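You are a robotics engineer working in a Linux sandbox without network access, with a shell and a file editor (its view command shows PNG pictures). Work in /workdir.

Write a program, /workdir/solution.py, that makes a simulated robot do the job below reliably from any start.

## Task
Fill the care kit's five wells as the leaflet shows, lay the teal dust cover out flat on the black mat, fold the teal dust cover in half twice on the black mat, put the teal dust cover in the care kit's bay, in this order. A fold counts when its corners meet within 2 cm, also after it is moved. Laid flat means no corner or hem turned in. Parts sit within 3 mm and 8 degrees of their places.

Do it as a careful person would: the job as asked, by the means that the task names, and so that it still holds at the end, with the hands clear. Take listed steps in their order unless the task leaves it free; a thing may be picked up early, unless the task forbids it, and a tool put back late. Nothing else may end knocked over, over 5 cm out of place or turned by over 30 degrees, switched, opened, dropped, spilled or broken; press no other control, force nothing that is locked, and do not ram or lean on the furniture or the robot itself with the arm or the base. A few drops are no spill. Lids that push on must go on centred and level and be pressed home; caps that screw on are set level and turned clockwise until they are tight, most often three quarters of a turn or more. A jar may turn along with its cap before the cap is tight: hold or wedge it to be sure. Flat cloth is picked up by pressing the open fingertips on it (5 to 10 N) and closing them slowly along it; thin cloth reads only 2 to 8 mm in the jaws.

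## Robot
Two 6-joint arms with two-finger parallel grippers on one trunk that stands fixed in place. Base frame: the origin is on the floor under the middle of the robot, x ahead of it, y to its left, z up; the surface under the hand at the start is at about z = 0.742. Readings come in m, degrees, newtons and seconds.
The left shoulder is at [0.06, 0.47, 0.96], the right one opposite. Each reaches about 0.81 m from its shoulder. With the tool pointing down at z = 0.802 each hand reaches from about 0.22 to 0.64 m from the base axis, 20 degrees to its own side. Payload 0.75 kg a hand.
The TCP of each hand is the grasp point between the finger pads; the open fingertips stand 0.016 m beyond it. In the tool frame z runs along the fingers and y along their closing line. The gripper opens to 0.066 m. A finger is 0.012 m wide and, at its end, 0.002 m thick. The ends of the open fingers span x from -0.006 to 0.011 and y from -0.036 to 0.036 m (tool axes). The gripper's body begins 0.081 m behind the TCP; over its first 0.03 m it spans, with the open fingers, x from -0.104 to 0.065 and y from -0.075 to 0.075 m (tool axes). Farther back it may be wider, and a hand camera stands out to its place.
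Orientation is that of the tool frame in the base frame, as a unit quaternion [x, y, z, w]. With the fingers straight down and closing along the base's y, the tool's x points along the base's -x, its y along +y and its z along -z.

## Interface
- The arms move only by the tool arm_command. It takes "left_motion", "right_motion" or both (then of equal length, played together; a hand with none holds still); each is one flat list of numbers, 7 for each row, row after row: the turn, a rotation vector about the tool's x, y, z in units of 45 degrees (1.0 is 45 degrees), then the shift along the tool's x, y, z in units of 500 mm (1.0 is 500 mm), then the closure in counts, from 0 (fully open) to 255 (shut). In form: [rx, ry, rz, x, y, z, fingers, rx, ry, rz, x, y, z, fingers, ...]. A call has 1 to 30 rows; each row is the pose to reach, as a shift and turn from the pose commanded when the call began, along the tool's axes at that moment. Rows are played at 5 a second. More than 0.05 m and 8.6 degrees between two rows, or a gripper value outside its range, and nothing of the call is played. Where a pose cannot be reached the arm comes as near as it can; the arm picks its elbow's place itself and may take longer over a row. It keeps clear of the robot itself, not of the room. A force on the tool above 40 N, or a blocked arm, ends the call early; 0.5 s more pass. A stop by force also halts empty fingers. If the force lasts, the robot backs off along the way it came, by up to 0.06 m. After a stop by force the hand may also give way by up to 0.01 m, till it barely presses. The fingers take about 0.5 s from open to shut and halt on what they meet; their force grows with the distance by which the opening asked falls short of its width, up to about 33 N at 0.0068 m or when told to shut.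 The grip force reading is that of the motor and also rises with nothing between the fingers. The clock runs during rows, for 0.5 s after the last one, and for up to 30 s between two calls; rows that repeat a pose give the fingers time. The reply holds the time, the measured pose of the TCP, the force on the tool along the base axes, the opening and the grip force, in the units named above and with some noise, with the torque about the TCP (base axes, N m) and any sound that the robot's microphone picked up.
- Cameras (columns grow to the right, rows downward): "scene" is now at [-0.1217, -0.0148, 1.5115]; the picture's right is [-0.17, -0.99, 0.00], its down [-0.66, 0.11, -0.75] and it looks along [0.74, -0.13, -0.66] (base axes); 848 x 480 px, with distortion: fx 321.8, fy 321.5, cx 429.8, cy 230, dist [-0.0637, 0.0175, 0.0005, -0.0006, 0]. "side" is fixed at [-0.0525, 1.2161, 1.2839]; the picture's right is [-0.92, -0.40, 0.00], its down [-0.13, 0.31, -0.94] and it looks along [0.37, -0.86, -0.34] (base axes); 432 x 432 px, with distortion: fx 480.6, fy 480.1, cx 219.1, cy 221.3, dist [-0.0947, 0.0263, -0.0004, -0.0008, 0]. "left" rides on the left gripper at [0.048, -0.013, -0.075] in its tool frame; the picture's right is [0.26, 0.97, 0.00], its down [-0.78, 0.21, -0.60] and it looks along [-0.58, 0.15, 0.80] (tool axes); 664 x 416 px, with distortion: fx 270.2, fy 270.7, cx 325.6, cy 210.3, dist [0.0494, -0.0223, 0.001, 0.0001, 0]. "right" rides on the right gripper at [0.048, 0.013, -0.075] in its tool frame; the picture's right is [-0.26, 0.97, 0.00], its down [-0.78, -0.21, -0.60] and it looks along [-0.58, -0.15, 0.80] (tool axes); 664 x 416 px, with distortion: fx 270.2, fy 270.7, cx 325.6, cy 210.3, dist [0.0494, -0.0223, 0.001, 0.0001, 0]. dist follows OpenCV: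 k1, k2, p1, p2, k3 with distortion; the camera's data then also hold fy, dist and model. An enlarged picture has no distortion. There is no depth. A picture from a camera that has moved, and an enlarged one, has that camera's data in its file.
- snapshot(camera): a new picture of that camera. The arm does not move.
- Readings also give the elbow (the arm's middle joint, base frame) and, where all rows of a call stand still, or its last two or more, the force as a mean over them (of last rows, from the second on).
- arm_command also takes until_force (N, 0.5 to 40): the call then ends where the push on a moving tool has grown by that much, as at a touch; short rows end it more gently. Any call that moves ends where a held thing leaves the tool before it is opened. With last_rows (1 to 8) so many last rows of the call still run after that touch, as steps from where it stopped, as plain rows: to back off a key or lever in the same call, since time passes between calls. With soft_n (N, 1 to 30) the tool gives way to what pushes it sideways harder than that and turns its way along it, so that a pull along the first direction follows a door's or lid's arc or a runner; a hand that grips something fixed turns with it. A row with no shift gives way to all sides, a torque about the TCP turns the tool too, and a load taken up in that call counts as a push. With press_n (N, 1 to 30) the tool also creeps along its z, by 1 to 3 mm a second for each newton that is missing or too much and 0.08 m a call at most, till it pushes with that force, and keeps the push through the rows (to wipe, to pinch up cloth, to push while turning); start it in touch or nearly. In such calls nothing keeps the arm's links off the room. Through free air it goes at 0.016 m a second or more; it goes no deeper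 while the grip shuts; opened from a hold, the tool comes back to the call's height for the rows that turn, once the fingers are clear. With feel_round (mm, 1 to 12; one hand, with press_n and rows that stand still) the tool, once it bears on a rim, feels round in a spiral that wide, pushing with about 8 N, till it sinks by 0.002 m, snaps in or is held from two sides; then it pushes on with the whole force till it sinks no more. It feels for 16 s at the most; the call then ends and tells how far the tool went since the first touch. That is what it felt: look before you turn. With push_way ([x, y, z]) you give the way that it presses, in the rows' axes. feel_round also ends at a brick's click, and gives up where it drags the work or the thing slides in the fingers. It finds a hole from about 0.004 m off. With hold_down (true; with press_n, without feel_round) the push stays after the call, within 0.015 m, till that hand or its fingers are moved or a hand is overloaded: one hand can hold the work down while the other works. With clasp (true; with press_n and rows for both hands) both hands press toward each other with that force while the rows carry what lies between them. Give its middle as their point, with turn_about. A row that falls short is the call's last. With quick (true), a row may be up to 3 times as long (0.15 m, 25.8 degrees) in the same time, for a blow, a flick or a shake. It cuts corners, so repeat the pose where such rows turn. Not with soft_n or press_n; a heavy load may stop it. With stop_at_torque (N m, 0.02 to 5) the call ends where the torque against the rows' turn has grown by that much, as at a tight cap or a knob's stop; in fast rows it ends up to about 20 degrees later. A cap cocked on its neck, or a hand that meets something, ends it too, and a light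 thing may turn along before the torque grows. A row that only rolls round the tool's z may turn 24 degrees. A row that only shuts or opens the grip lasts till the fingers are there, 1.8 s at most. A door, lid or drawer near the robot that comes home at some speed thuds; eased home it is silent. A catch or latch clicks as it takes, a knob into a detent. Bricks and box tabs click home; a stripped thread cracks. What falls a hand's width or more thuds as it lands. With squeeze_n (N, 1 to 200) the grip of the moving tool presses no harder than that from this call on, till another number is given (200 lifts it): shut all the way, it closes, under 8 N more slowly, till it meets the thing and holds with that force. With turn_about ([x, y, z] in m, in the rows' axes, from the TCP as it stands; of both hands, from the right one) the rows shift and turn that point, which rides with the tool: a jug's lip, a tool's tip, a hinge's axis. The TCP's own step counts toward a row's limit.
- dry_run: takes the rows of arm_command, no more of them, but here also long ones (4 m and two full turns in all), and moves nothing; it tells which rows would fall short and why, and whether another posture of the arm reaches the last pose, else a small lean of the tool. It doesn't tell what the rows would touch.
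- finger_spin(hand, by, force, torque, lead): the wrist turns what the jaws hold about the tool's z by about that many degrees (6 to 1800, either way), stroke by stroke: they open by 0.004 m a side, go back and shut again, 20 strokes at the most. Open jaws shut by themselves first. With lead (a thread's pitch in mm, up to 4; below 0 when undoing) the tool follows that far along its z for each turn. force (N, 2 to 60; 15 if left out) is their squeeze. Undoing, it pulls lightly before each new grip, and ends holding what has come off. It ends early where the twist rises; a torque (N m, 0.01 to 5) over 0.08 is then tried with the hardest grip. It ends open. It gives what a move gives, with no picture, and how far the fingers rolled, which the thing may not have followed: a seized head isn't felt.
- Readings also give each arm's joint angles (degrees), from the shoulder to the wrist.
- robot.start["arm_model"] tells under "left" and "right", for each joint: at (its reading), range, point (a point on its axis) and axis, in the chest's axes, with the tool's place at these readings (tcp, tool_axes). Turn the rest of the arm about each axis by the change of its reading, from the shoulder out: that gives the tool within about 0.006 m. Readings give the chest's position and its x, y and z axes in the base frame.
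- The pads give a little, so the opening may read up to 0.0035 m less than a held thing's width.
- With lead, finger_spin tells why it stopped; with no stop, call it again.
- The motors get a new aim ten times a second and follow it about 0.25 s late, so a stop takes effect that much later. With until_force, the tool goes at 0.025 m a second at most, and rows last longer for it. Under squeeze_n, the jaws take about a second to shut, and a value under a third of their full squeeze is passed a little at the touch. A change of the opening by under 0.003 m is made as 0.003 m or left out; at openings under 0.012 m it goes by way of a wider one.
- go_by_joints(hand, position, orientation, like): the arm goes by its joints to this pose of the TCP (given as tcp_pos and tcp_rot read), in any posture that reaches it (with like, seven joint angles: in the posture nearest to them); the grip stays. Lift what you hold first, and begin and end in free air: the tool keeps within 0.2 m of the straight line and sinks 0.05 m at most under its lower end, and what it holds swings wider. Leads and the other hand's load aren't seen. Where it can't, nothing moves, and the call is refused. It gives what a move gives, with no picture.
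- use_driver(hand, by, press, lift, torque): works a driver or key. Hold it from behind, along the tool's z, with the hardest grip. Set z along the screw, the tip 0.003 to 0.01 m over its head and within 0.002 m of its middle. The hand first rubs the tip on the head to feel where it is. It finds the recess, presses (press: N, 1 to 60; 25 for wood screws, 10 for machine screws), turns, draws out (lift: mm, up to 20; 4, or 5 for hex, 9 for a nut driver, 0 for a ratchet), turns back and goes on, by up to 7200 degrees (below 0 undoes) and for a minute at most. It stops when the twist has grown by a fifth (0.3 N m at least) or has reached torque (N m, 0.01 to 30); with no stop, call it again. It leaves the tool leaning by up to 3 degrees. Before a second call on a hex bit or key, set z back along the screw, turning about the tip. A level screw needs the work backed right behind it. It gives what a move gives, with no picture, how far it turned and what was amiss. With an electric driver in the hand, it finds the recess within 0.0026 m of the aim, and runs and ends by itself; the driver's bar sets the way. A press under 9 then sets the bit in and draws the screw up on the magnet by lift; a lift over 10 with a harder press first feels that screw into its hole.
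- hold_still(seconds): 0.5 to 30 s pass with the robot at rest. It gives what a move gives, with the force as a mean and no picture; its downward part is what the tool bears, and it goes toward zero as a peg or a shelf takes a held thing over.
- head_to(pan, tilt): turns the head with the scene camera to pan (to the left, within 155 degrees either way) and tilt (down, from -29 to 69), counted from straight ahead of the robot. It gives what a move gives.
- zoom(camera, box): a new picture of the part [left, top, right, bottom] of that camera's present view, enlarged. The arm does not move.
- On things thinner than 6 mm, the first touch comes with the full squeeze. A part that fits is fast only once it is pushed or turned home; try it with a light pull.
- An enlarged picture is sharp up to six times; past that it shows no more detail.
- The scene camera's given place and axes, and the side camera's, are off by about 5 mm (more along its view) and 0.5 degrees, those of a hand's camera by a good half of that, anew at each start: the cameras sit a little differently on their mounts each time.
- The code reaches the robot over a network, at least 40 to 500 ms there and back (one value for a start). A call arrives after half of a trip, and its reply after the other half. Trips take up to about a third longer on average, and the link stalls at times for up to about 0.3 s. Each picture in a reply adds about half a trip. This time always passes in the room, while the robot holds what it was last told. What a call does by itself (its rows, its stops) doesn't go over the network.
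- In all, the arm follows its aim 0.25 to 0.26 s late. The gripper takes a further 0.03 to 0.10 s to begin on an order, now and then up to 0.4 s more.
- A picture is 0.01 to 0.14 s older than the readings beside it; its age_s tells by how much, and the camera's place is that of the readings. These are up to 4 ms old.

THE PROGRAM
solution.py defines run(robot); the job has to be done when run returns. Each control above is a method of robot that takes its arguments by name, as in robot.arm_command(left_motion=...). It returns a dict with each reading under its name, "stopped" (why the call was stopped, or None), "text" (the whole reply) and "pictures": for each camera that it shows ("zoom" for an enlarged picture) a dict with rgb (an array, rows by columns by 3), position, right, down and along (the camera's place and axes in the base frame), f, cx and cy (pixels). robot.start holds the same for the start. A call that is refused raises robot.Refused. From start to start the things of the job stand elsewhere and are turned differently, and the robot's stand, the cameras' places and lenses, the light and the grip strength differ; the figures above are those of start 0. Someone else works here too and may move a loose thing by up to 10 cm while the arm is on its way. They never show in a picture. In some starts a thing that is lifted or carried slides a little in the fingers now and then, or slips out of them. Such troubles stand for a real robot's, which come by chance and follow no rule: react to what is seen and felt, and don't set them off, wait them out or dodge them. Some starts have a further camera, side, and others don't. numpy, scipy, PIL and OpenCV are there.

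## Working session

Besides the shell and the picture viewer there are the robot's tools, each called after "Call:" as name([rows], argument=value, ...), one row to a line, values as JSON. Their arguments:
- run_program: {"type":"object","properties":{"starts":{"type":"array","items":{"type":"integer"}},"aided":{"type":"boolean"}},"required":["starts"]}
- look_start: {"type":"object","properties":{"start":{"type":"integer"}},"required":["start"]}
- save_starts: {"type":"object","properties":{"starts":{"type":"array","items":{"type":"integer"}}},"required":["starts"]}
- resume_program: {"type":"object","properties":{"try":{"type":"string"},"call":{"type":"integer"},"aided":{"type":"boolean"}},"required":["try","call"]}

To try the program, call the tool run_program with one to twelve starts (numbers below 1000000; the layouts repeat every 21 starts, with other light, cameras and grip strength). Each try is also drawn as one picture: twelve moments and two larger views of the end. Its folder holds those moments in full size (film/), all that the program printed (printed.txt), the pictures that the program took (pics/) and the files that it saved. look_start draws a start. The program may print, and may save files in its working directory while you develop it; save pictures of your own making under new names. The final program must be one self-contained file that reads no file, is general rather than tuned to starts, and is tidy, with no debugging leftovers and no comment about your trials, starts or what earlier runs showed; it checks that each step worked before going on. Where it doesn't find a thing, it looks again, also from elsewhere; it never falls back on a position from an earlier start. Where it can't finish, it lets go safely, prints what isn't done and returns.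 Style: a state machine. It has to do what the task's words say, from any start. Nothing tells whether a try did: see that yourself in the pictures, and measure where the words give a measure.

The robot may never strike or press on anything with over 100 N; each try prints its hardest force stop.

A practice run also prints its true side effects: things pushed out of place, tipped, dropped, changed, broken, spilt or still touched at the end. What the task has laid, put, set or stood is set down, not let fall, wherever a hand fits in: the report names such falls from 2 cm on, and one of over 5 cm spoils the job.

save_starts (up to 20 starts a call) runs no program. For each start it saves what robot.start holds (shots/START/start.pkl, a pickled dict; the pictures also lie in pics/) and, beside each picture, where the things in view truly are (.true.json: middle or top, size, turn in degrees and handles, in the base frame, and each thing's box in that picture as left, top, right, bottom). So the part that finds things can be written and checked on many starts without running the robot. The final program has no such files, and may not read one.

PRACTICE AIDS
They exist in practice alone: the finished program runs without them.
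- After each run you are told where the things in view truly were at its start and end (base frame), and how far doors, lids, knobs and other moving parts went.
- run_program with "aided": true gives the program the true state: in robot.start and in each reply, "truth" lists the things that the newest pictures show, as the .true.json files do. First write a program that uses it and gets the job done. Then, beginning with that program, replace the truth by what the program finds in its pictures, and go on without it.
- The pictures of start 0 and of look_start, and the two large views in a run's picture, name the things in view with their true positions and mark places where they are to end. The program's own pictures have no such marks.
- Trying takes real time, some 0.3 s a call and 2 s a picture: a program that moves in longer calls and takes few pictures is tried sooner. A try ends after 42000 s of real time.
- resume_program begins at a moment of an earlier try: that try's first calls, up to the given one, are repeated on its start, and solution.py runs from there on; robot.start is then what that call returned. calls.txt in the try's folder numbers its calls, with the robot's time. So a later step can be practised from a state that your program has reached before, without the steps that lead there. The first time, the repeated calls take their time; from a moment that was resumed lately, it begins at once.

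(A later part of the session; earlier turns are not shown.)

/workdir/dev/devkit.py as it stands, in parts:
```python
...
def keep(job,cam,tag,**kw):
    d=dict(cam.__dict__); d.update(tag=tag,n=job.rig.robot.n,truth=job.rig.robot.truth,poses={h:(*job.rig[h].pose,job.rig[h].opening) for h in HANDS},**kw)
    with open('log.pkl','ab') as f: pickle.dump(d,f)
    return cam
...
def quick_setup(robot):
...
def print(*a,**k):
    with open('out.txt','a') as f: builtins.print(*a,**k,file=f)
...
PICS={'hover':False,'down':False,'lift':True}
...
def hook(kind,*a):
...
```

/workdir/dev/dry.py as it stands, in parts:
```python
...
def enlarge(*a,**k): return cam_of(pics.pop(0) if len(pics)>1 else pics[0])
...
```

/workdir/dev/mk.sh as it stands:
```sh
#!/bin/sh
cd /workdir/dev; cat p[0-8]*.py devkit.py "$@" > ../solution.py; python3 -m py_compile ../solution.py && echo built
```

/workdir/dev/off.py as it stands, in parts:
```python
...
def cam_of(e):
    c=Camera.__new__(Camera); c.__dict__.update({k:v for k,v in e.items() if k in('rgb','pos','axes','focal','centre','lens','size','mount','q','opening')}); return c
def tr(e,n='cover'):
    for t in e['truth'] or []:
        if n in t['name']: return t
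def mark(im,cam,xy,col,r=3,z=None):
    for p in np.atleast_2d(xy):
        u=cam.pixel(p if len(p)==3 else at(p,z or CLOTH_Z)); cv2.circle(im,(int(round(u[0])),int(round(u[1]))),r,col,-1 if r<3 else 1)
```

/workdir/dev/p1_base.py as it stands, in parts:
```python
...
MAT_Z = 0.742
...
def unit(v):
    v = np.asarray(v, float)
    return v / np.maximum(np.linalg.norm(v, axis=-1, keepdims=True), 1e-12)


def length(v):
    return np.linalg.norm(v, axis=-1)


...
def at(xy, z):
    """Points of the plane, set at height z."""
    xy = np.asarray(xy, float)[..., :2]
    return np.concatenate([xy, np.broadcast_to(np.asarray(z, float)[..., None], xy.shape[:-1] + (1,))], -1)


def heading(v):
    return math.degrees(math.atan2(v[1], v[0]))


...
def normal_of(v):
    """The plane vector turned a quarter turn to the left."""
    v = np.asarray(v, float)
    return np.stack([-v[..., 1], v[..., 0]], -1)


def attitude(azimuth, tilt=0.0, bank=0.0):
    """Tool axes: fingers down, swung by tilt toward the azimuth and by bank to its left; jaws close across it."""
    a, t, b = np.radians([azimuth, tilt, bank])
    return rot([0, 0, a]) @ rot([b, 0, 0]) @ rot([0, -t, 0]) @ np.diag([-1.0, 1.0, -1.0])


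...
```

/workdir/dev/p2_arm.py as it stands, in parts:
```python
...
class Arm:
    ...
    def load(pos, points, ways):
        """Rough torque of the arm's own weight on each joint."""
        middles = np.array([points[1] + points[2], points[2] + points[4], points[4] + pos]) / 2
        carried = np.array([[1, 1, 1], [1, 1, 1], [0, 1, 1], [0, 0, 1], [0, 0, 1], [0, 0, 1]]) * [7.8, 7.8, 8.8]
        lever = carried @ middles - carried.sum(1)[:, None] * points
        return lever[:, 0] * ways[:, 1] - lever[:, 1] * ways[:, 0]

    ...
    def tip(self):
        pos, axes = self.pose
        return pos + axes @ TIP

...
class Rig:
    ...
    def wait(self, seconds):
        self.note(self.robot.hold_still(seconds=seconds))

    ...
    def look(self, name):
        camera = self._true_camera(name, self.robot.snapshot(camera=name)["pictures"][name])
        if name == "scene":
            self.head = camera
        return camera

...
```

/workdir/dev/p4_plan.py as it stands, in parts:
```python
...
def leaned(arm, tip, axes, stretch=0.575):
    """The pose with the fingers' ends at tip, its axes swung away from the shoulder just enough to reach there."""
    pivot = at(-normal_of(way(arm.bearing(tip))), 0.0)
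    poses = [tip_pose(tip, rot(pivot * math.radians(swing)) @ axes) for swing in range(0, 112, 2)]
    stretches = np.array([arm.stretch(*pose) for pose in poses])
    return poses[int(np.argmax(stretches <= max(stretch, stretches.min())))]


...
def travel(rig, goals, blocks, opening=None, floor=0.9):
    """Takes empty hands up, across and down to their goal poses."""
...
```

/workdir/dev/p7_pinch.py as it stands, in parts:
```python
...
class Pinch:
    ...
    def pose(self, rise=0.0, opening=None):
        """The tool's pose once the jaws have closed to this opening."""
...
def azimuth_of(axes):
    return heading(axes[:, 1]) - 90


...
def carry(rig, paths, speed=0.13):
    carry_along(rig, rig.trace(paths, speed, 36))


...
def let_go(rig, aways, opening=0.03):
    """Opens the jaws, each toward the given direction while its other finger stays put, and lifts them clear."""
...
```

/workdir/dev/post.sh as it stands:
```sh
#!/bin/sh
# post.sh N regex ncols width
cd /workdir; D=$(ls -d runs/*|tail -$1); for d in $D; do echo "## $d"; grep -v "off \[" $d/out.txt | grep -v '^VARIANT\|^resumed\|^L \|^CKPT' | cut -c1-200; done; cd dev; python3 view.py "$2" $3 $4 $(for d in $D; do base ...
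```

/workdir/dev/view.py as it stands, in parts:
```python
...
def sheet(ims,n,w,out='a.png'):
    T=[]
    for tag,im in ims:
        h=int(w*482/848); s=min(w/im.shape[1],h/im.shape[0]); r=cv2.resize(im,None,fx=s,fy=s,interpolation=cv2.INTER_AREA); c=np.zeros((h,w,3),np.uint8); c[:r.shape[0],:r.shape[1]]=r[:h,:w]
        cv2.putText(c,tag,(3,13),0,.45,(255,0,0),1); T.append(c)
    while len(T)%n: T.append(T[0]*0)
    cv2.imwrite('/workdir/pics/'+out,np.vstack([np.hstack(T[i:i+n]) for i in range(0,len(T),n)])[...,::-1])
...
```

```bash
cd /workdir/dev; cat p4_plan.py; sed -n 1,167p p1_base.py | grep -n "^def \|^class \|^[A-Z_, ]* = \|    def " ; cat view.py; grep -h JIB ../runs/064*/out.txt
```

```text
# ---------------------------------------------------------------- keeping clear of things

def box_points(low, high, step=0.025):
    """Points on the faces of a box."""
    axes = [np.linspace(a, b, max(2, round((b - a) / step) + 1)) for a, b in zip(low, high)]
    points = np.stack(np.meshgrid(*axes), -1).reshape(-1, 3)
    return points[(np.isclose(points, low) | np.isclose(points, high)).any(1)]


HAND_BOXES = np.array([[[-0.104, -0.075, -0.13], [0.065, 0.075, -0.081]],  # gripper body
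                       [[0.034, -0.028, -0.09], [0.063, 0.028, -0.06]],  # hand camera
                       [[-0.04, -0.04, -0.24], [0.04, 0.04, -0.13]]])  # wrist
BODY_POINTS = np.vstack([box_points(*box) for box in HAND_BOXES])


def finger_points(opening):
    depth = np.array([0.0, 0.008, 0.018, 0.03, 0.045, 0.06, 0.08])
    return np.vstack([np.c_[TIP[0] + sx * (0.006 + 0.2 * depth),
                            sy * (opening / 2 + outer * (0.003 + 0.4 * depth)), TIP[2] - depth]
                      for sx in (-1, 0, 1) for sy in (-1, 1) for outer in (0, 1)])


class Block:
    """Something that stands on the table: a rounded rectangle in plan, up to a height."""

    def __init__(self, centre, top, radius=0.0, half=(0.0, 0.0), turn=0.0):
        self.centre, self.top, self.radius, self.half = np.array(centre[:2], float), top, radius, np.array(half, float)
        self.axes = np.array([way(turn), way(turn + 90)])

    def aside(self, xy):
        """Distance in plan."""
        return length(np.maximum(abs((xy[..., :2] - self.centre) @ self.axes.T) - self.half, 0)) - self.radius

    def gap(self, points):
        aside, above = self.aside(points), points[..., 2] - self.top
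        return np.hypot(np.maximum(aside, 0), np.maximum(above, 0)) + np.minimum(np.maximum(aside, above), 0)


class Heap(Block):
    """Crumpled cloth, within its silhouette."""

    def __init__(self, outline):
        super().__init__(outline.centre, MAT_Z + 0.075)
        self.outline = outline

    def aside(self, xy):
        return np.maximum(-self.outline.inside(xy), length(xy[..., :2] - self.centre) - 0.25)


def least_gap(blocks, points):
    return min((float(block.gap(points).min()) for block in blocks), default=1.0)


def hand_gap(pose, opening, blocks):
    """The least distance from the hand to the blocks, and from all of it but the fingers to the mat."""
    body = pose[0] + BODY_POINTS @ pose[1].T
    fingers = pose[0] + finger_points(opening) @ pose[1].T
    return min(body[:, 2].min() - MAT_Z, least_gap(blocks, np.vstack([body, fingers])))


def forearm_gap(arm, q, blocks):
    points = arm.true_chain(q)[2]
    line = np.linspace(points[2], points[4], 8)
    return min(line[:, 2].min() - MAT_Z, least_gap(blocks, line)) - 0.045


def between_hands(first, second, opening=0.03):
    """The least distance between two hands."""
    if length(first[0] - second[0]) > 0.55:
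        return 0.1
    gaps = []
    for one, two in ((first, second), (second, first)):
        local = (one[0] + np.vstack([BODY_POINTS, finger_points(opening)]) @ one[1].T - two[0]) @ two[1]
        for low, high in HAND_BOXES:
            gaps.append(length(np.maximum(np.maximum(low - local, local - high), 0)).min())
    return min(min(gaps), length(first[0] - second[0]) - opening - 0.02)


def leaned(arm, tip, axes, stretch=0.575):
    """The pose with the fingers' ends at tip, its axes swung away from the shoulder just enough to reach there."""
    pivot = at(-normal_of(way(arm.bearing(tip))), 0.0)
    poses = [tip_pose(tip, rot(pivot * math.radians(swing)) @ axes) for swing in range(0, 112, 2)]
    stretches = np.array([arm.stretch(*pose) for pose in poses])
    return poses[int(np.argmax(stretches <= max(stretch, stretches.min())))]


def lifted(arm, pose, z):
    """The pose, raised to at least this height of the fingers' ends."""
    tip = pose[0] + pose[1] @ TIP
    return leaned(arm, at(tip, z), pose[1], max(0.585, arm.stretch(*pose))) if tip[2] < z else pose


def route(rig, goals, blocks, floors, load=None):
    """Postures that take hands up, across at the lowest clear one of these heights, and down to their goal poses.

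    load holds the points, in the tool's frame, of what a hand carries.
    """
    best = None
    for floor in floors:
        try:
            rise = rig.trace({name: [lifted(rig[name], rig[name].pose, floor)] for name in goals}, 0.2, 38)
            above = {name: rig[name].posture(*lifted(rig[name], goal, floor)) for name, goal in goals.items()}
            if any(q is None for q in above.values()):
                continue
            descent = rig.trace({name: [goal] for name, goal in goals.items()}, 0.18, 38, above)
        except Trouble:
            continue
        rows = 1 + int(max(np.max(abs(above[name] - rise[name][-1]) / np.radians([4.5, 5, 7, 8, 8, 8])) for name in goals))
        across = {name: np.linspace(rise[name][-1], above[name], rows + 1) for name in goals}
        gap = 1.0
        for k in range(rows + 1):
            poses = {name: rig[name].true_chain(across[name][k] if name in goals else rig[name].q)[:2] for name in HANDS}
            gap = min([gap, between_hands(*poses.values())] + [hand_gap(poses[name], 0.05, blocks) for name in goals])
            for name in goals if load is not None else ():
                points = poses[name][0] + load @ poses[name][1].T
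                gap = min(gap, least_gap(blocks, points), points[:, 2].min() - MAT_Z)
        if best is None or gap > best[0]:
            best = gap, {name: rise[name][:-1] + list(across[name]) + descent[name][1:] for name in goals}
        if gap > 0.018:
            break
    if best is None or best[0] < 0.005:
        raise Trouble("there is no clear way for the hand")
    return best[1]


def travel(rig, goals, blocks, opening=None, floor=0.9):
    """Takes empty hands up, across and down to their goal poses."""
    for name in goals:
        arm = rig[name]
        if arm.adrift:
            rig.move({name: [lifted(arm, arm.pose, floor)]})
            rig.jump(name, arm.q)
    postures = route(rig, goals, blocks, (floor, floor + 0.07, floor + 0.15))
    if not rig.follow(postures, opening):
        raise Trouble(f"the hand was stopped on its way: {rig.stopped}")
    rig.arrive(postures)

13:HANDS = ("left", "right")
14:SIDE = {"left": 1.0, "right": -1.0}
15:OTHER = {"left": "right", "right": "left"}
16:UP = np.array([0.0, 0.0, 1.0])
18:MAT_Z = 0.742
19:TABLE_Z = MAT_Z - 0.002
20:MAT_HALF = np.array([0.2, 0.25])
21:FULL_OPENING = 0.066
22:TIP = np.array([0.003, 0.0, 0.016])  # middle of the fingers' ends, in the tool frame
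23:CAMERA_PLACE = np.array([0.048, 0.0, -0.075])
26:class Trouble(Exception):
32:def unit(v):
37:def length(v):
41:def rot(vector):
45:def rotvec(matrix):
49:def cross(a, b):
53:def at(xy, z):
59:def heading(v):
63:def way(degrees):
67:def wrap(degrees, period=360.0):
71:def normal_of(v):
77:def attitude(azimuth, tilt=0.0, bank=0.0):
83:class Camera:
86:    def __init__(self, picture):
96:    def placed(self, axes, pos):
101:    def _distort(self, x, y):
107:    def pixel(self, points):
112:    def local_ray(self, pixels):
120:    def ray(self, pixels):
123:    def ground(self, pixels, z):
127:    def shows(self, points, margin=0.0):
132:    def light(self):
137:def sample(image, pixels, outside=np.nan, order=1):
141:class Grid:
144:    def __init__(self, low, high, cell):
149:    def place(self, index):
152:    def index(self, xy):
155:    def read(self, image, xy, outside=0.0, order=0):
158:    def view(self, camera, z, image=None):
163:    def fill(self, polygon):
import sys,pickle,glob,re,numpy as np,cv2
def load(run):
    L=[]
    with open(f'/workdir/runs/{run}/log.pkl','rb') as f:
        while True:
            try: L.append(pickle.load(f))
            except EOFError: return L
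def sheet(ims,n,w,out='a.png'):
    T=[]
    for tag,im in ims:
        h=int(w*482/848); s=min(w/im.shape[1],h/im.shape[0]); r=cv2.resize(im,None,fx=s,fy=s,interpolation=cv2.INTER_AREA); c=np.zeros((h,w,3),np.uint8); c[:r.shape[0],:r.shape[1]]=r[:h,:w]
        cv2.putText(c,tag,(3,13),0,.45,(255,0,0),1); T.append(c)
    while len(T)%n: T.append(T[0]*0)
    cv2.imwrite('/workdir/pics/'+out,np.vstack([np.hstack(T[i:i+n]) for i in range(0,len(T),n)])[...,::-1])
if __name__=='__main__':
    pat,n,w=sys.argv[1],int(sys.argv[2]),int(sys.argv[3]); ims=[]
    for run in sys.argv[4:]:
        for e in load(run):
            if re.search(pat,e['tag']): ims.append((f"{run.split('start')[1]}:{e['n']} {e['tag']}",e.get('drawn',e['rgb'])))
    sheet(ims,n,w); print(len(ims))
  JIB tip [111  91 131] corners [[160, 81, 1], [126, 51, 5], [137, 209, 2], [139, 209, 1]]
  JIB tip [  5 199  19] corners [[139, 202, 12], [75, 123, 3], [136, 210, 2], [139, 209, 1]]
  JIB tip [112  95 131] corners [[137, 213, 3], [139, 220, 1], [171, 113, 2], [124, 107, 5]]
  JIB tip [  7 200  18] corners [[137, 213, 3], [139, 220, 1], [138, 201, 4], [88, 149, 3]]
  JIB tip [112  93 129] corners [[139, 219, 1], [138, 216, 18], [161, 116, 5], [177, 93, 1]]
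  JIB tip [  6 199  15] corners [[139, 219, 1], [140, 217, 12], [127, 223, 13], [146, 206, 9]]
  JIB tip [111  91 126] corners [[138, 223, 1], [120, 217, 24], [158, 120, 1], [167, 61, 14]]
  JIB tip [  3 196  11] corners [[138, 223, 1], [133, 222, 16], [120, 233, 9], [118, 175, 6]]
  JIB tip [111  94 128] corners [[138, 134, 10], [146, 109, 7], [149, 224, 4], [149, 223, 12]]
  JIB tip [  5 199  16] corners [[131, 234, 3], [147, 202, 6], [149, 224, 1], [150, 224, 3]]
  JIB tip [110  93 126] corners [[160, 84, 10], [167, 36, 20], [135, 220, 13], [138, 203, 3]]
  JIB tip [  4 202  19] corners [[125, 206, 12], [136, 140, 6], [135, 221, 12], [138, 203, 3]]
  JIB tip [110  93 130] corners [[179, 102, 1], [139, 93, 3], [163, 214, 1], [129, 221, 1]]
  JIB tip [  7 198  17] corners [[148, 206, 7], [110, 163, 4], [163, 214, 1], [129, 221, 1]]
```

```bash
cd /workdir/dev; sed -n 75,82p p1_base.py; cat > exp33.py <<'E'
def run(robot):
    global JOB
    spy,job,rig=quick_setup(robot); JOB=job; rig.look('scene'); PICS.clear()
    import traceback
    try:
        arm=rig['right']; start,goal=arm.tip[:2],rig['left'].tip[:2]
        O,along=(start+goal)/2,(goal-start)/2; ey=unit(along); ex=-normal_of(ey); r=length(along)
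        print('r',r,'az',azimuth_of(arm.pose[1]))
        hook('jib',job,O,ex,along)
        let_go(rig,{'left':-ex},.05)
        eye=leaned(rig['left'],at(O+.09*ex+.2*ey,MAT_Z+.17),attitude(-90,35),.58)
        travel(rig,{'left':eye},job.blocks,.066,.9)
        def P(th,out,sw):
            rr=math.sqrt(r*r-out*out)
            return leaned(arm,at(O+out*ex-rr*math.cos(math.radians(th))*ey,MAT_Z+rr*math.sin(math.radians(th))),attitude(heading(ex)+sw),.585)
        for steps in ([(20,0,-75),(40,0,-55),(60,0,-35)],[(75,0,-18),(90,0,0)],[(108,0,18)]):
            carry(rig,{'right':[P(*s) for s in steps]},.085); rig.wait(.6)
            hook('jib',job,O,ex,along)
            keep(job,rig.enlarge(np.array([at(O+a*ex+b*ey,MAT_Z+z) for a in(-.03,.2) for b in(-.15,.15) for z in(0,.24)])),'head%d'%steps[-1][0])
            keep(job,rig.look('left'),'left%d'%steps[-1][0])
    except Exception: print(traceback.format_exc())
E
./mk.sh exp33.py
```

```text
def attitude(azimuth, tilt=0.0, bank=0.0):
    """Tool axes: fingers down, swung by tilt toward the azimuth and by bank to its left; jaws close across it."""
    a, t, b = np.radians([azimuth, tilt, bank])
    return rot([0, 0, a]) @ rot([b, 0, 0]) @ rot([0, -t, 0]) @ np.diag([-1.0, 1.0, -1.0])


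built
```

Call:
resume_program(try="056_start10", call=63, aided=true)

```text
start 10: the program ran to its end; ended at 190 s after 16 calls; force stops 0; side effects: kit cover is still touched; picture: runs/065_start10/film.png
truly, at the start (base frame, m): small grease tub middle [0.395, 0.421, 0.764], turned -59.0 degrees; oil dropper bottle middle [0.548, 0.208, 0.789], turned -84.0 degrees; spare tap tube middle [0.321, 0.266, 0.784], turned -54.0 degrees; push grease gun middle [0.402, 0.249, 0.789], turned 126.0 degrees; fuse vial middle [0.3, 0.203, 0.768], turned -14.0 degrees; teal dust cover middle [0.534, -0.094, 0.767], its own corners [[0.539, -0.053, 0.748], [0.649, -0.088, 0.743], [0.49, -0.056, 0.779], [0.368, -0.116, 0.743]], 20% lying open; black mat top [0.48, -0.08, 0.742], turned -90.0 degrees; care kit's bay top [0.515, -0.475, 0.744], turned -90.0 degrees; care kit case middle [0.482, -0.475, 0.757], turned -90.0 degrees
truly, at the end (base frame, m): small grease tub middle [0.395, 0.421, 0.764], turned -59.0 degrees; oil dropper bottle middle [0.541, 0.218, 0.789], turned -85.0 degrees; spare tap tube middle [0.321, 0.266, 0.784], turned -54.0 degrees; push grease gun middle [0.402, 0.249, 0.789], turned 126.0 degrees; fuse vial middle [0.3, 0.203, 0.768], turned -14.0 degrees; teal dust cover middle [0.386, -0.011, 0.791], its own corners [[0.488, 0.121, 0.743], [0.487, 0.122, 0.754], [0.36, -0.051, 0.793], [0.37, -0.055, 0.798]], 23% lying open; black mat top [0.48, -0.08, 0.742], turned -90.0 degrees; care kit's bay top [0.515, -0.475, 0.744], turned -90.0 degrees; care kit leaflet middle [0.803, 0.103, 0.873], turned -87.0 degrees
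```

```bash
cd /workdir/dev; ./post.sh 1 'head|left' 2 640
```

```text
## runs/065_start10
r 0.20071321973433104 az -90.02792137037324
  JIB tip [   0 -201    8] corners [[141, 212, 1], [138, 213, 14], [136, -223, 19], [135, -226, 1]]
  JIB tip [   0 -101  173] corners [[143, 208, 1], [142, 208, 13], [6, -145, 37], [-11, -152, 42]]
  JIB tip [ -1   0 201] corners [[143, 208, 1], [142, 209, 12], [19, -30, 62], [20, -43, 70]]
  JIB tip [ -1  62 189] corners [[143, 208, 1], [142, 209, 12], [14, 37, 51], [24, 32, 56]]
6
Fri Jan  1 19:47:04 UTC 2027
```

View /workdir/pics/a.png

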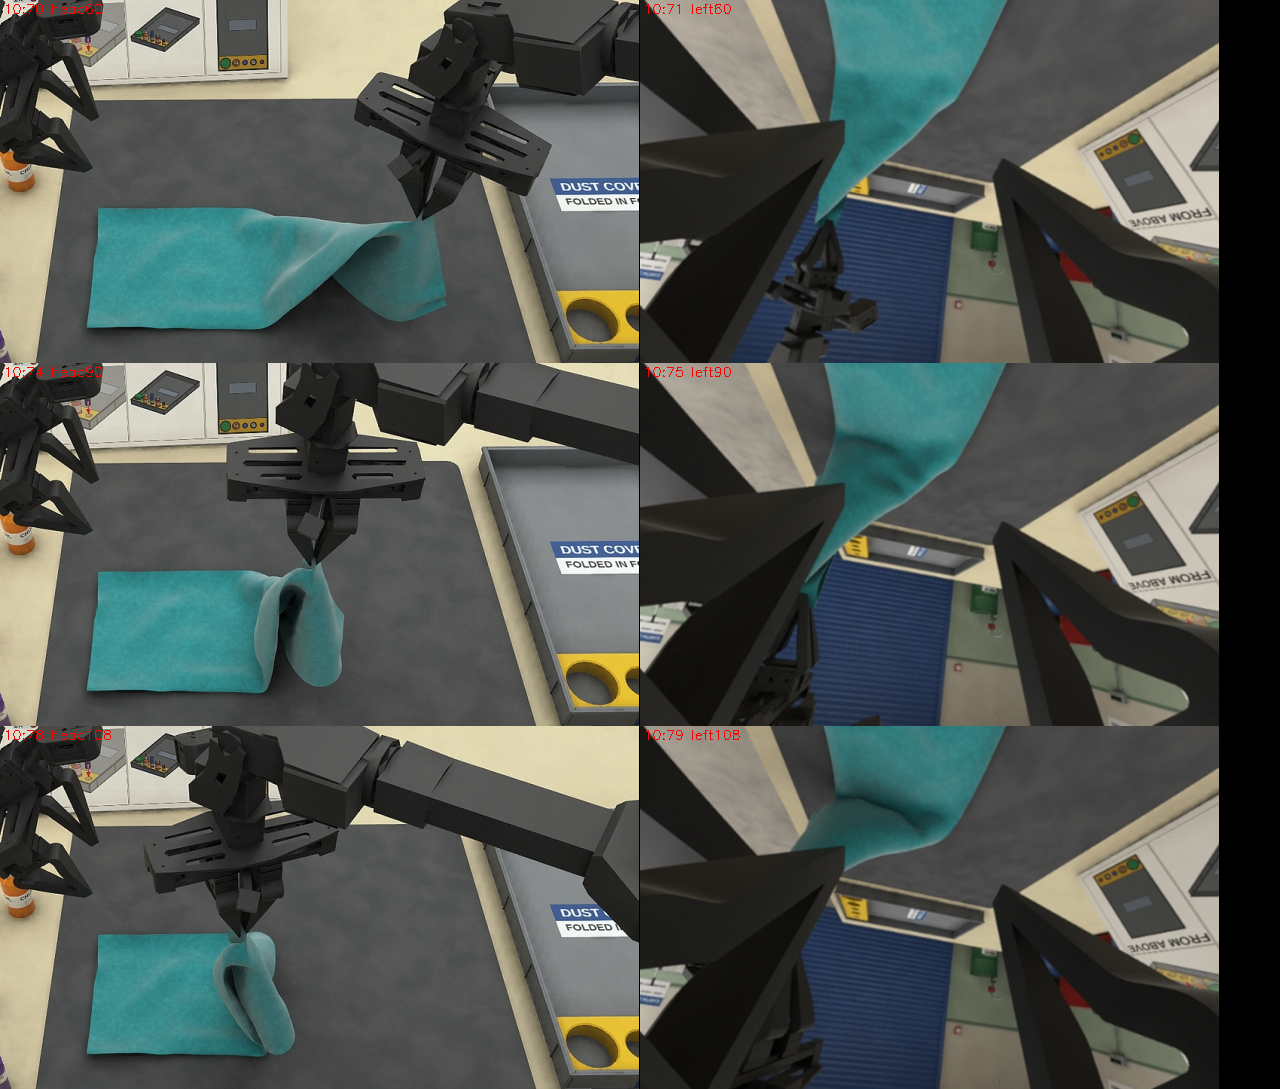

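```bash
cd /workdir/dev; cat > exp33.py <<'E'
def run(robot):
    global JOB
    spy,job,rig=quick_setup(robot); JOB=job; rig.look('scene'); PICS.clear()
    import traceback
    try:
        arm=rig['right']; start,goal=arm.tip[:2],rig['left'].tip[:2]
        O,along=(start+goal)/2,(goal-start)/2; ey=unit(along); ex=-normal_of(ey); r=length(along)
        print('r',r,'az',azimuth_of(arm.pose[1]))
        hook('jib',job,O,ex,along)
        let_go(rig,{'left':-ex},.05)
        eye=leaned(rig['left'],at(O+.06*ex+.22*ey,MAT_Z+.07),attitude(-90,45),.58)
        travel(rig,{'left':eye},job.blocks,.066,.9)
        def P(az,z,sw=None,tilt=0):
            rr=math.sqrt(r*r-z*z); sw=az if sw is None else sw
            return leaned(arm,at(O+rr*(math.cos(math.radians(az))*ex+math.sin(math.radians(az))*ey),MAT_Z+z),attitude(heading(ex)+sw,tilt),.585)
        for steps in ([(-82,.07),(-70,.125),(-50,.155),(-25,.165),(0,.165)],[(25,.165),(50,.165)],[(75,.165),(90,.165)],[(90,.18)]):
            carry(rig,{'right':[P(*s) for s in steps]},.085); rig.wait(.6)
            hook('jib',job,O,ex,along); tag='%d_%d'%(steps[-1][0],steps[-1][1]*1000)
            keep(job,rig.enlarge(np.array([at(O+a*ex+b*ey,MAT_Z+z) for a in(-.03,.2) for b in(-.1,.2) for z in(0,.2)])),'head'+tag)
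            keep(job,rig.look('left'),'left'+tag)
    except Exception: print(traceback.format_exc())
E
./mk.sh exp33.py
```

```text
built
```

Call:
resume_program(try="056_start10", call=63, aided=true)

```text
start 10: the program ran to its end; ended at 197 s after 20 calls; force stops 0; side effects: kit cover is still touched; picture: runs/066_start10/film.png
truly, at the start (base frame, m): small grease tub middle [0.395, 0.421, 0.764], turned -59.0 degrees; oil dropper bottle middle [0.548, 0.208, 0.789], turned -84.0 degrees; spare tap tube middle [0.321, 0.266, 0.784], turned -54.0 degrees; push grease gun middle [0.402, 0.249, 0.789], turned 126.0 degrees; fuse vial middle [0.3, 0.203, 0.768], turned -14.0 degrees; teal dust cover middle [0.534, -0.094, 0.767], its own corners [[0.539, -0.053, 0.748], [0.649, -0.088, 0.743], [0.49, -0.056, 0.779], [0.368, -0.116, 0.743]], 20% lying open; black mat top [0.48, -0.08, 0.742], turned -90.0 degrees; care kit's bay top [0.515, -0.475, 0.744], turned -90.0 degrees; care kit case middle [0.482, -0.475, 0.757], turned -90.0 degrees
truly, at the end (base frame, m): small grease tub middle [0.395, 0.421, 0.764], turned -59.0 degrees; oil dropper bottle middle [0.541, 0.218, 0.789], turned -85.0 degrees; spare tap tube middle [0.321, 0.266, 0.784], turned -54.0 degrees; push grease gun middle [0.402, 0.249, 0.789], turned 126.0 degrees; fuse vial middle [0.3, 0.203, 0.768], turned -14.0 degrees; teal dust cover middle [0.397, -0.01, 0.784], its own corners [[0.486, 0.125, 0.743], [0.484, 0.126, 0.754], [0.282, 0.003, 0.793], [0.3, 0.011, 0.791]], 25% lying open; black mat top [0.48, -0.08, 0.742], turned -90.0 degrees; care kit's bay top [0.515, -0.475, 0.744], turned -90.0 degrees; care kit leaflet middle [0.803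, 0.103, 0.873], turned -87.0 degrees
```

```bash
cd /workdir/dev; ./post.sh 1 'head|left' 2 600
```

```text
## runs/066_start10
r 0.20071321973433104 az -90.02792137037324
  JIB tip [   0 -201    8] corners [[141, 212, 1], [138, 213, 14], [136, -223, 19], [135, -226, 1]]
  JIB tip [115   1 164] corners [[141, 212, 1], [139, 213, 12], [151, -50, 37], [129, -79, 47]]
  JIB tip [ 71  88 163] corners [[141, 212, 1], [139, 213, 12], [48, 152, 41], [69, 123, 33]]
  JIB tip [  1 115 165] corners [[141, 212, 1], [139, 213, 12], [-44, 131, 30], [-24, 134, 30]]
  JIB tip [ -1  88 179] corners [[141, 212, 1], [139, 213, 12], [-63, 91, 51], [-44, 100, 49]]
8
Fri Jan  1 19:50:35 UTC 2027
```

View /workdir/pics/a.png

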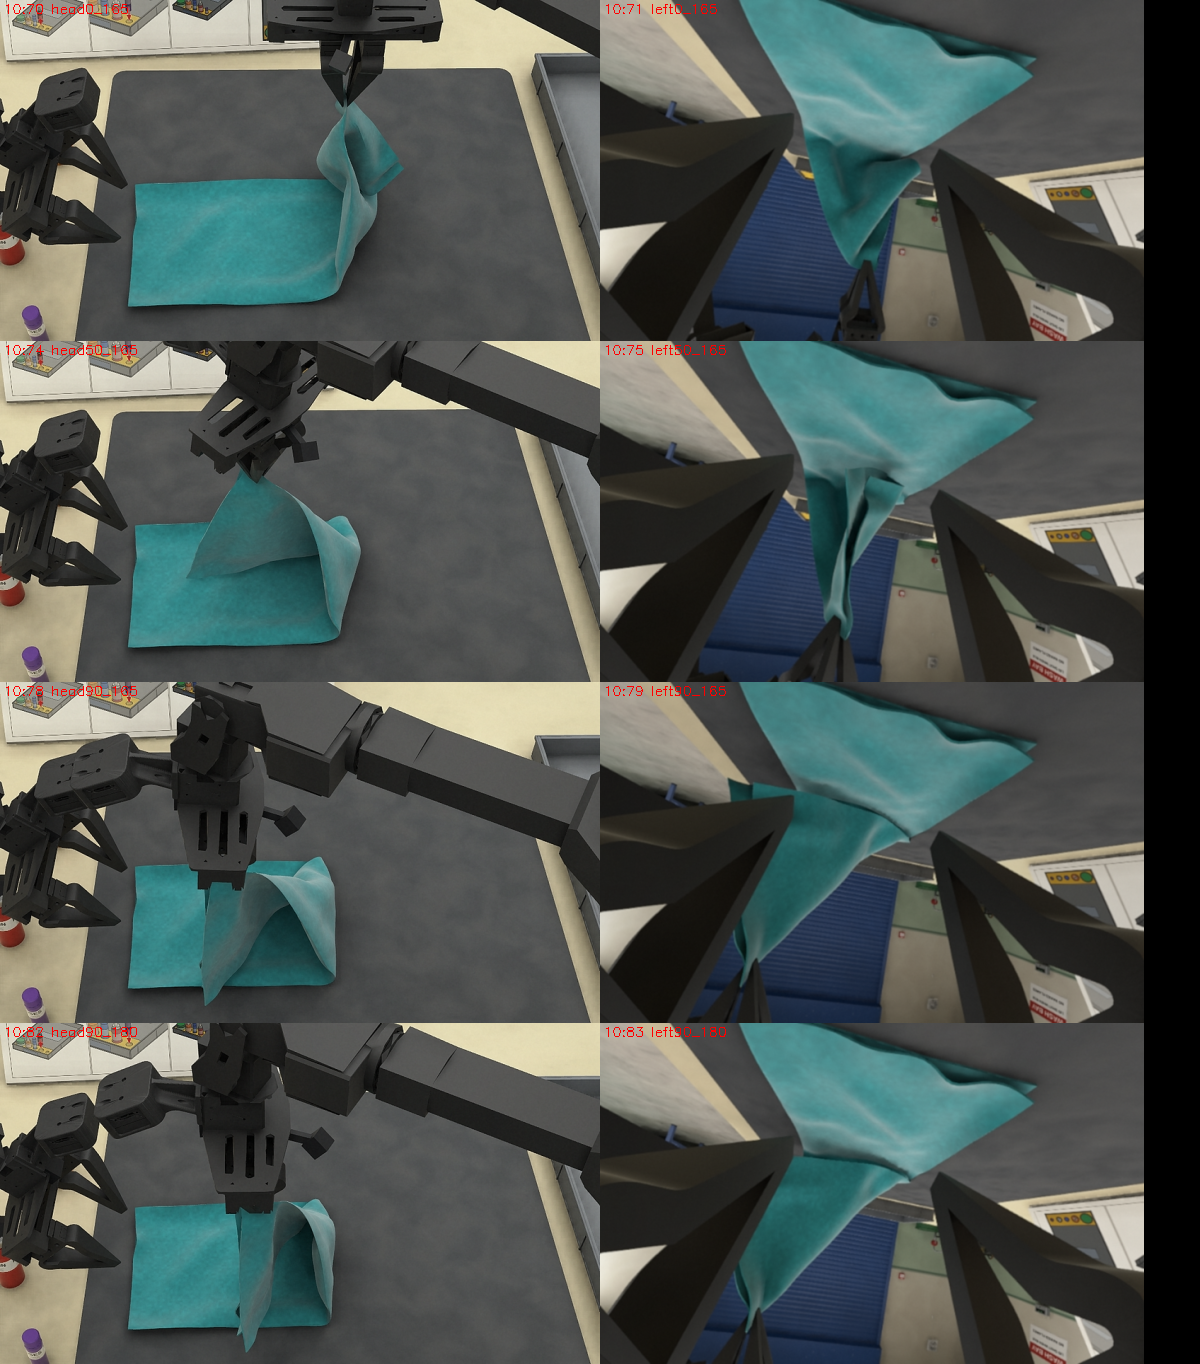

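```bash
cd /workdir/dev
cat mock32.py; sed -n 1,60p p3_survey.py; cat off.py
```

```text
from mock import *
import os
def hook(kind,*a):
    if kind=='hover':
        for h,p in a[1].items(): print('    PINCH',h,'cost %.2f'%p.cost,p.point,'az %.0f tilt %.0f'%(p.azimuth,p.tilt))
off.hook=hook
for c in eval(sys.argv[1]) if len(sys.argv)>1 else (.12,.07,-.08,-.18):
    m,job=make(0,c); print('=====',c); y=c-.015*np.sign(c)+.005; S={'k':0}
    def see(tag):
        if tag=='inspect': S['k']+=1
        k=S['k']
        if tag=='inspect' and k==1: P=np.array([[.35,c+.03],[.35,c-.03],[.5,c-.07],[.6,c],[.45,c+.04]])
        elif tag=='inspect' and k==2: P=np.array([[.58,c+.26],[.35,c-.085],[.58,c-.22]])
        elif tag=='inspect': P=rect(.315,.615,y-.22,y+.22)
        elif tag=='tail':
            d=job.direction; t=job.rig[job.holder].tip[:2]-d*float(os.environ.get('R',.4)); P=np.array([t,t+d*.1+normal_of(d)*.07,t+d*.25,t+d*.1-normal_of(d)*.07])
        else: P=rect(.40,.55,-.11,.11) if c>0 else rect(.345,.495,np.clip(-.1,c-.015,c+.015),np.clip(-.1,c-.015,c+.015)+.22)
        job.cloth=find_cloth(top_camera(P,c)); return job.cloth
    job.see_cloth=see; state='inspect'
    while state:
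        try:
            k0=len(m.trace); s0=state; state=getattr(job,state)()
            T=m.trace[k0:] or [m.q]
            g=min([hand_gap(m.A[h].chain(r[h])[:2],.03,job.blocks[1:]) for r in T[::2] for h in HANDS]+[1]); b=min([between_hands(*[m.A[h].chain(r[h])[:2] for h in HANDS],0.0) for r in T[::2]]+[1])
            print('  ',s0,'t%.0f gap %.0f between %.0f q5 %.2f q6 %.2f q3 %.2f'%(m.t,g*1e3,b*1e3,min(abs(r[h][4]) for r in T for h in HANDS),max(abs(r[h][5]) for r in T for h in HANDS),max(abs(r[h][2]) for r in T for h in HANDS)))
            if g<.012:
                W=min((hand_gap(m.A[h].chain(r[h])[:2],.03,[b]),i,h,tuple(m.A[h].chain(r[h])[0].round(3))) for r in T[::2] for h in HANDS for i,b in enumerate(job.blocks[1:])); print('      WORST',W)
        except Exception: traceback.print_exc(limit=-4); break
            

# ---------------------------------------------------------------- the mat, and calibration against it

class Mat:
    """The black mat: its middle and turn fix the frame in which all else is measured."""

    def __init__(self, centre, turn):
        self.centre, self.turn = np.array(centre, float), turn
        self.axes = np.array([way(turn), way(turn + 90)])

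    def place(self, local):
        return self.centre + np.asarray(local, float) @ self.axes

    def local(self, xy):
        return (np.asarray(xy, float)[..., :2] - self.centre) @ self.axes.T

    def outline(self, grow=0.0):
        return self.place((MAT_HALF + grow) * [[-1, -1], [1, -1], [1, 1], [-1, 1]])

    def rim(self, step=0.012):
        """Points along the straight parts of the edges, and the outward way at each."""
        points, outward = [], []
        for axis, sign in itertools.product((0, 1), (-1, 1)):
            reach = MAT_HALF[1 - axis] - 0.025
            for along in np.arange(-reach, reach, step):
                points.append(np.roll([sign * MAT_HALF[axis], along], axis))
                outward.append(np.roll([sign, 0], axis))
        return at(self.place(points), MAT_Z), at(np.array(outward) @ self.axes, 0.0)


def finger_shade(camera, margin=0.004):
    """Mask of the pixels of a hand camera's picture that its own fingers may cover."""
    arm_axes = camera.axes @ camera.mount[0].T
    arm_pos = camera.pos - arm_axes @ camera.mount[1]
    mask = np.zeros(camera.rgb.shape[:2], np.uint8)
    for side in (-1, 1):
        for near, far in zip(np.linspace(0.016 + margin, -0.055, 9), np.linspace(0.016 + margin, -0.055, 9)[1:]):
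            corners = [[0.003 + sx * (0.006 + margin + 0.25 * (0.016 - z)),
                        side * (camera.opening / 2 + (0.003 + margin + 0.45 * (0.016 - z) if outer else -margin)), z]
                       for z in (near, far) for sx in (-1, 1) for outer in (0, 1)]
            pixels = np.clip(camera.pixel(arm_pos + np.array(corners) @ arm_axes.T), -2000, 2000)
            cv2.fillConvexPoly(mask, cv2.convexHull(pixels.astype(np.int32)), 1)
    return mask > 0


def brightness(camera):
    """The picture's brightness, as a share of the table's; pixels behind the fingers are NaN."""
    value = cv2.GaussianBlur(camera.light().mean(2), (0, 0), 0.6)
    if hasattr(camera, "mount"):
        value[finger_shade(camera)] = np.nan
    return value / np.nanpercentile(value, 95)


def find_rim(camera, value, points, outward, reach):
    """Where the step from dark mat to light table lies near each rim point: (point numbers, pixels)."""
    pixels = camera.pixel(points)
    across = unit(normal_of(camera.pixel(points + 0.001 * cross(outward, UP)) - pixels))
    across *= np.sign(((camera.pixel(points + 0.001 * outward) - pixels) * across).sum(1))[:, None]
    steps = np.arange(-reach - 3, reach + 3.01, 0.5)
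    profiles = sample(value, pixels[:, None] + steps[:, None] * across[:, None])
# offline helpers: loads the program's parts and logged pictures
import glob,sys,pickle
for fn in sorted(glob.glob('/workdir/dev/p[0-8]*.py')): exec(compile(open(fn).read(),fn,'exec'))
np.set_printoptions(precision=4,suppress=True,linewidth=200)
from view import load,sheet
def cam_of(e):
    c=Camera.__new__(Camera); c.__dict__.update({k:v for k,v in e.items() if k in('rgb','pos','axes','focal','centre','lens','size','mount','q','opening')}); return c
def tr(e,n='cover'):
    for t in e['truth'] or []:
        if n in t['name']: return t
def mark(im,cam,xy,col,r=3,z=None):
    for p in np.atleast_2d(xy):
        u=cam.pixel(p if len(p)==3 else at(p,z or CLOTH_Z)); cv2.circle(im,(int(round(u[0])),int(round(u[1]))),r,col,-1 if r<3 else 1)
```

```bash
cd /workdir/dev; sed -n 1,40p mock.py | cut -c1-220; cat > e1.py <<'E'
from off import *
import os
ims=[]
for run in sorted(os.listdir('/workdir/runs')):
    if run.startswith('064'):
        L=[e for e in load(run) if e['tag'] in('hung',)]
        e=L[-1]; cam=cam_of(e); c=tr(e,'black mat')['top'][1]; im=cam.rgb.copy()
        for x in(.25,.21): mark(im,cam,[[x,y,.74] for y in np.arange(c-.3,c+.31,.03)],(255,0,0),1)
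        ims.append((run,im))
sheet(ims[:4],2,700)
E
python3 e1.py
```

```text
# kinematic stand-in for the robot, to catch errors and reach problems offline
from off import *
import traceback
def hook(*a): pass
import off; off.hook=hook
class Mock:
    class Refused(Exception): pass
    def __init__(s,n):
        s.start=pickle.load(open(f'/workdir/shots/{n}/start.pkl','rb')); s.A={h:Arm(h,s.start) for h in HANDS}; s.t=0; s.n=0
        s.q={h:s.A[h].q.copy() for h in HANDS}; s.aim={h:s.q[h].copy() for h in HANDS}; s.w={h:.066 for h in HANDS}; s.held=.002; s.trace=[]
        for a in s.A.values(): a.fit=np.zeros(20)
    def reply(s):
        r=dict(stopped=None,t=s.t); s.n+=1
        for h in HANDS:
            r[h+'_joint angles']=np.insert(np.degrees(s.q[h]),2,0); r[h+'_tcp_pos']=s.A[h].chain(s.q[h])[0]; r[h+'_width']=s.w[h]; r[h+'_wrist_force']=[0,0,0]; r[h+'_gripper_force']=0
        return r
    def step(s,h,aim):
        s.aim[h]=aim; sag,trail=s.A[h].play(aim); s.q[h]=np.clip(s.q[h],aim+sag-trail,aim+sag+trail)
    def ik(s,h,pos,R,q):
        a=s.A[h]; q=q.copy()
        for _ in range(30):
            p,ax,pts,ways=a.chain(q); e=np.r_[pos-p,rotvec(R@ax.T)]
            if abs(e).max()<1e-7: return q
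            q+=np.linalg.solve(a.jacobian(p,pts,ways).T@a.jacobian(p,pts,ways)+1e-9*np.eye(6),a.jacobian(p,pts,ways).T@e)
        raise RuntimeError('ik')
    def arm_command(s,left_motion=None,right_motion=None,**k):
        M={h:np.reshape(m,(-1,7)) for h,m in(('left',left_motion),('right',right_motion)) if m is not None}
        base={h:s.A[h].chain(s.aim[h])[:2] for h in M}; n=len(next(iter(M.values()))); assert n<=30 and all(len(m)==n for m in M.values())
        for i in range(n):
            for h,m in M.items():
                p,R=base[h]; P=p+R@m[i,3:6]*.5; Q=R@rot(np.radians(m[i,:3]*45)); p0,R0=s.A[h].chain(s.aim[h])[:2]
                assert length(P-p0)<=.05 and np.degrees(length(rotvec(R0.T@Q)))<=8.6 and 0<=m[i,6]<=255
                s.step(h,s.ik(h,P,Q,s.aim[h])); s.w[h]=max(.066*(1-m[i,6]/255),s.held)
            s.trace.append({h:s.q[h].copy() for h in HANDS})
        s.t+=.2*n+.8; return s.reply()
    def go_by_joints(s,hand,position,orientation,like):
        s.step(hand,np.radians(np.array(like)[JOINTS])); s.t+=2; return s.reply()
    def hold_still(s,seconds): s.t+=seconds; return s.reply()
def top_camera(poly,c):
    f=900; cam=Camera(dict(rgb=np.zeros((482,848,3),np.uint8),position=[.48,c,1.75],right=[0,-1,0],down=[-1,0,0],along=[0,0,-1],f=f,cx=424,cy=241))
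```

View /workdir/pics/a.png

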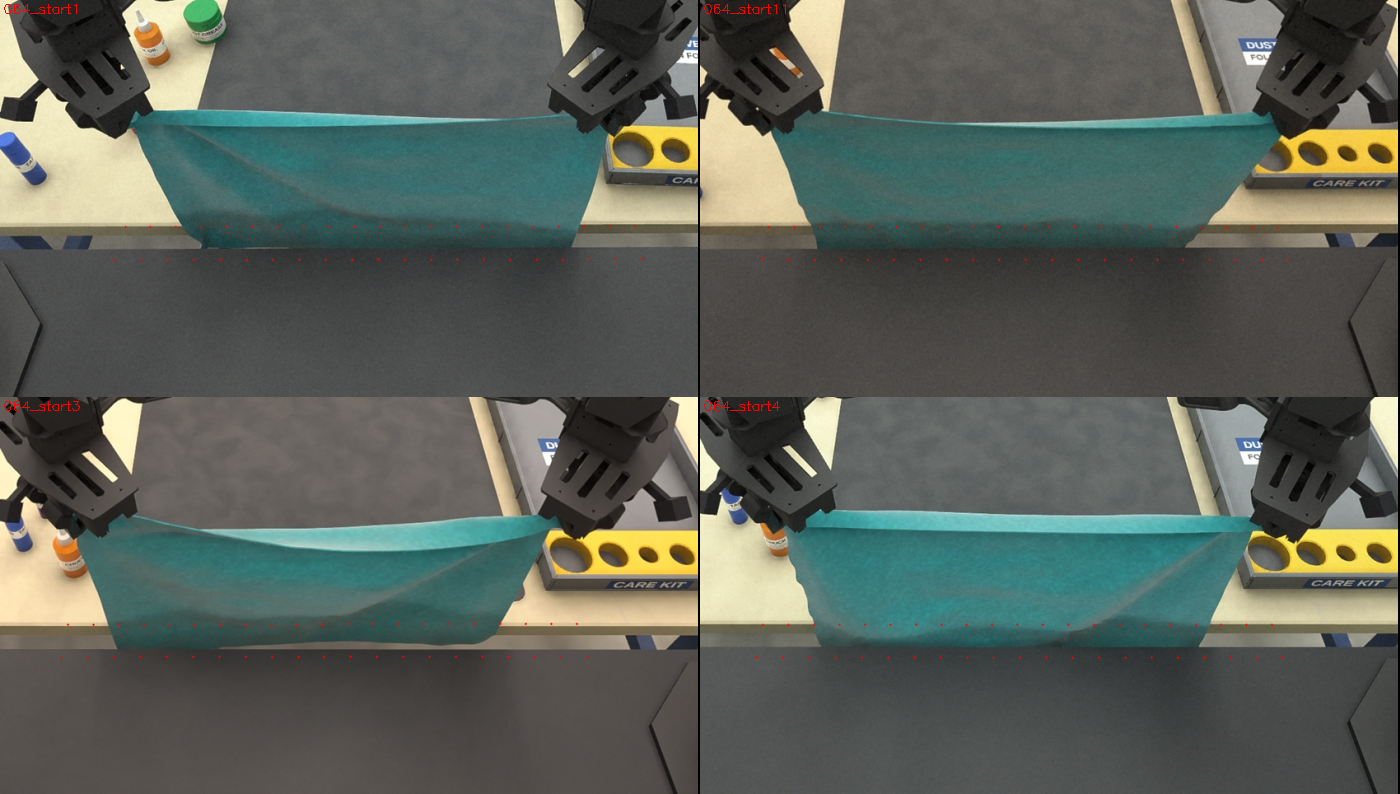

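```bash
cd /workdir/dev; sed -n 40,70p mock.py | cut -c1-240
```

```text
    f=900; cam=Camera(dict(rgb=np.zeros((482,848,3),np.uint8),position=[.48,c,1.75],right=[0,-1,0],down=[-1,0,0],along=[0,0,-1],f=f,cx=424,cy=241))
    im=np.full((482,848,3),70,np.uint8); cv2.fillPoly(im,[np.round(cam.pixel(at(poly,CLOTH_Z))).astype(np.int32)],(60,170,170)); cam.rgb=im; return cam
def rect(x0,x1,y0,y1): return np.array([[x0,y0],[x1,y0],[x1,y1],[x0,y1]])
def make(n,c):
    m=Mock(n); job=Job(m); rig=job.rig
    for h in HANDS: rig[h].fit=np.zeros(20); rig.jump(h,rig[h].posture(*job.rest_pose(h)))
    job.mat=Mat([.48,c],0); cc=job.mat.centre; job.bay=cc+[.035,-.395]
    job.kit=Kit([.3285,c-.395],0); job.blocks=[job.kit.block]+[block_of(ITEMS[k],job.kit.seat(k)) for k in range(5)]+[Block(cc+[.33,0.03],.85,half=(.1,.25)),Block(cc+[.37,0.03],1.01,half=(.08,.25))]
    return m,job
if __name__=='__main__':
  for style in ('across','perp'):
   off.PARAMS.update(style=style,closing='rows' if style=='across' else 'shift')
   for c in (.12,.07,-.08,-.18):
    m,job=make(0,c); y=c-.015*np.sign(c)+.005; S={}
    def see(tag):
        if tag=='inspect': S['k']=S.get('k',0)+1
        k=S['k']
        if tag=='inspect' and k==1: P=np.array([[.35,c+.03],[.35,c-.03],[.5,c-.07],[.6,c],[.45,c+.04]])
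        elif tag=='inspect' and k==2: P=np.array([[.58,c+.26],[.35,c+.1],[.4,c+.02],[.35,c-.08],[.58,c-.22]]); P=np.array([[.58,c+.26],[.35,c-.085],[.58,c-.22]]) if style=='across' else np.array([[.58,c+.26],[.35,c+.125],[.58,c-.22]])
        elif tag=='inspect': P=rect(.305,.605,y-.21,y+.21)
        elif tag[:4]=='tail':
            d=job.direction; S['t']=S.get('t',0)+1
            if tag=='tail': S['tail']=job.rig[job.holder].tip[:2]-d*(.33 if S['t']==1 else .44)
            t=S['tail']; P=np.array([t,t+d*.1+normal_of(d)*.07,t+d*.25,t+d*.1-normal_of(d)*.07])
        elif tag=='fold1': P=rect(.305,.455,y-.21,y+.21)
        else: P=rect(.305,.455,*sorted([y,y-.21*np.sign(c)]))
        job.cloth=find_cloth(top_camera(P,c)); return job.cloth
    job.see_cloth=see; state='inspect'; seq=[]
    try:
        while state:
            k0=len(m.trace); s0=state; state=getattr(job,state)()
```

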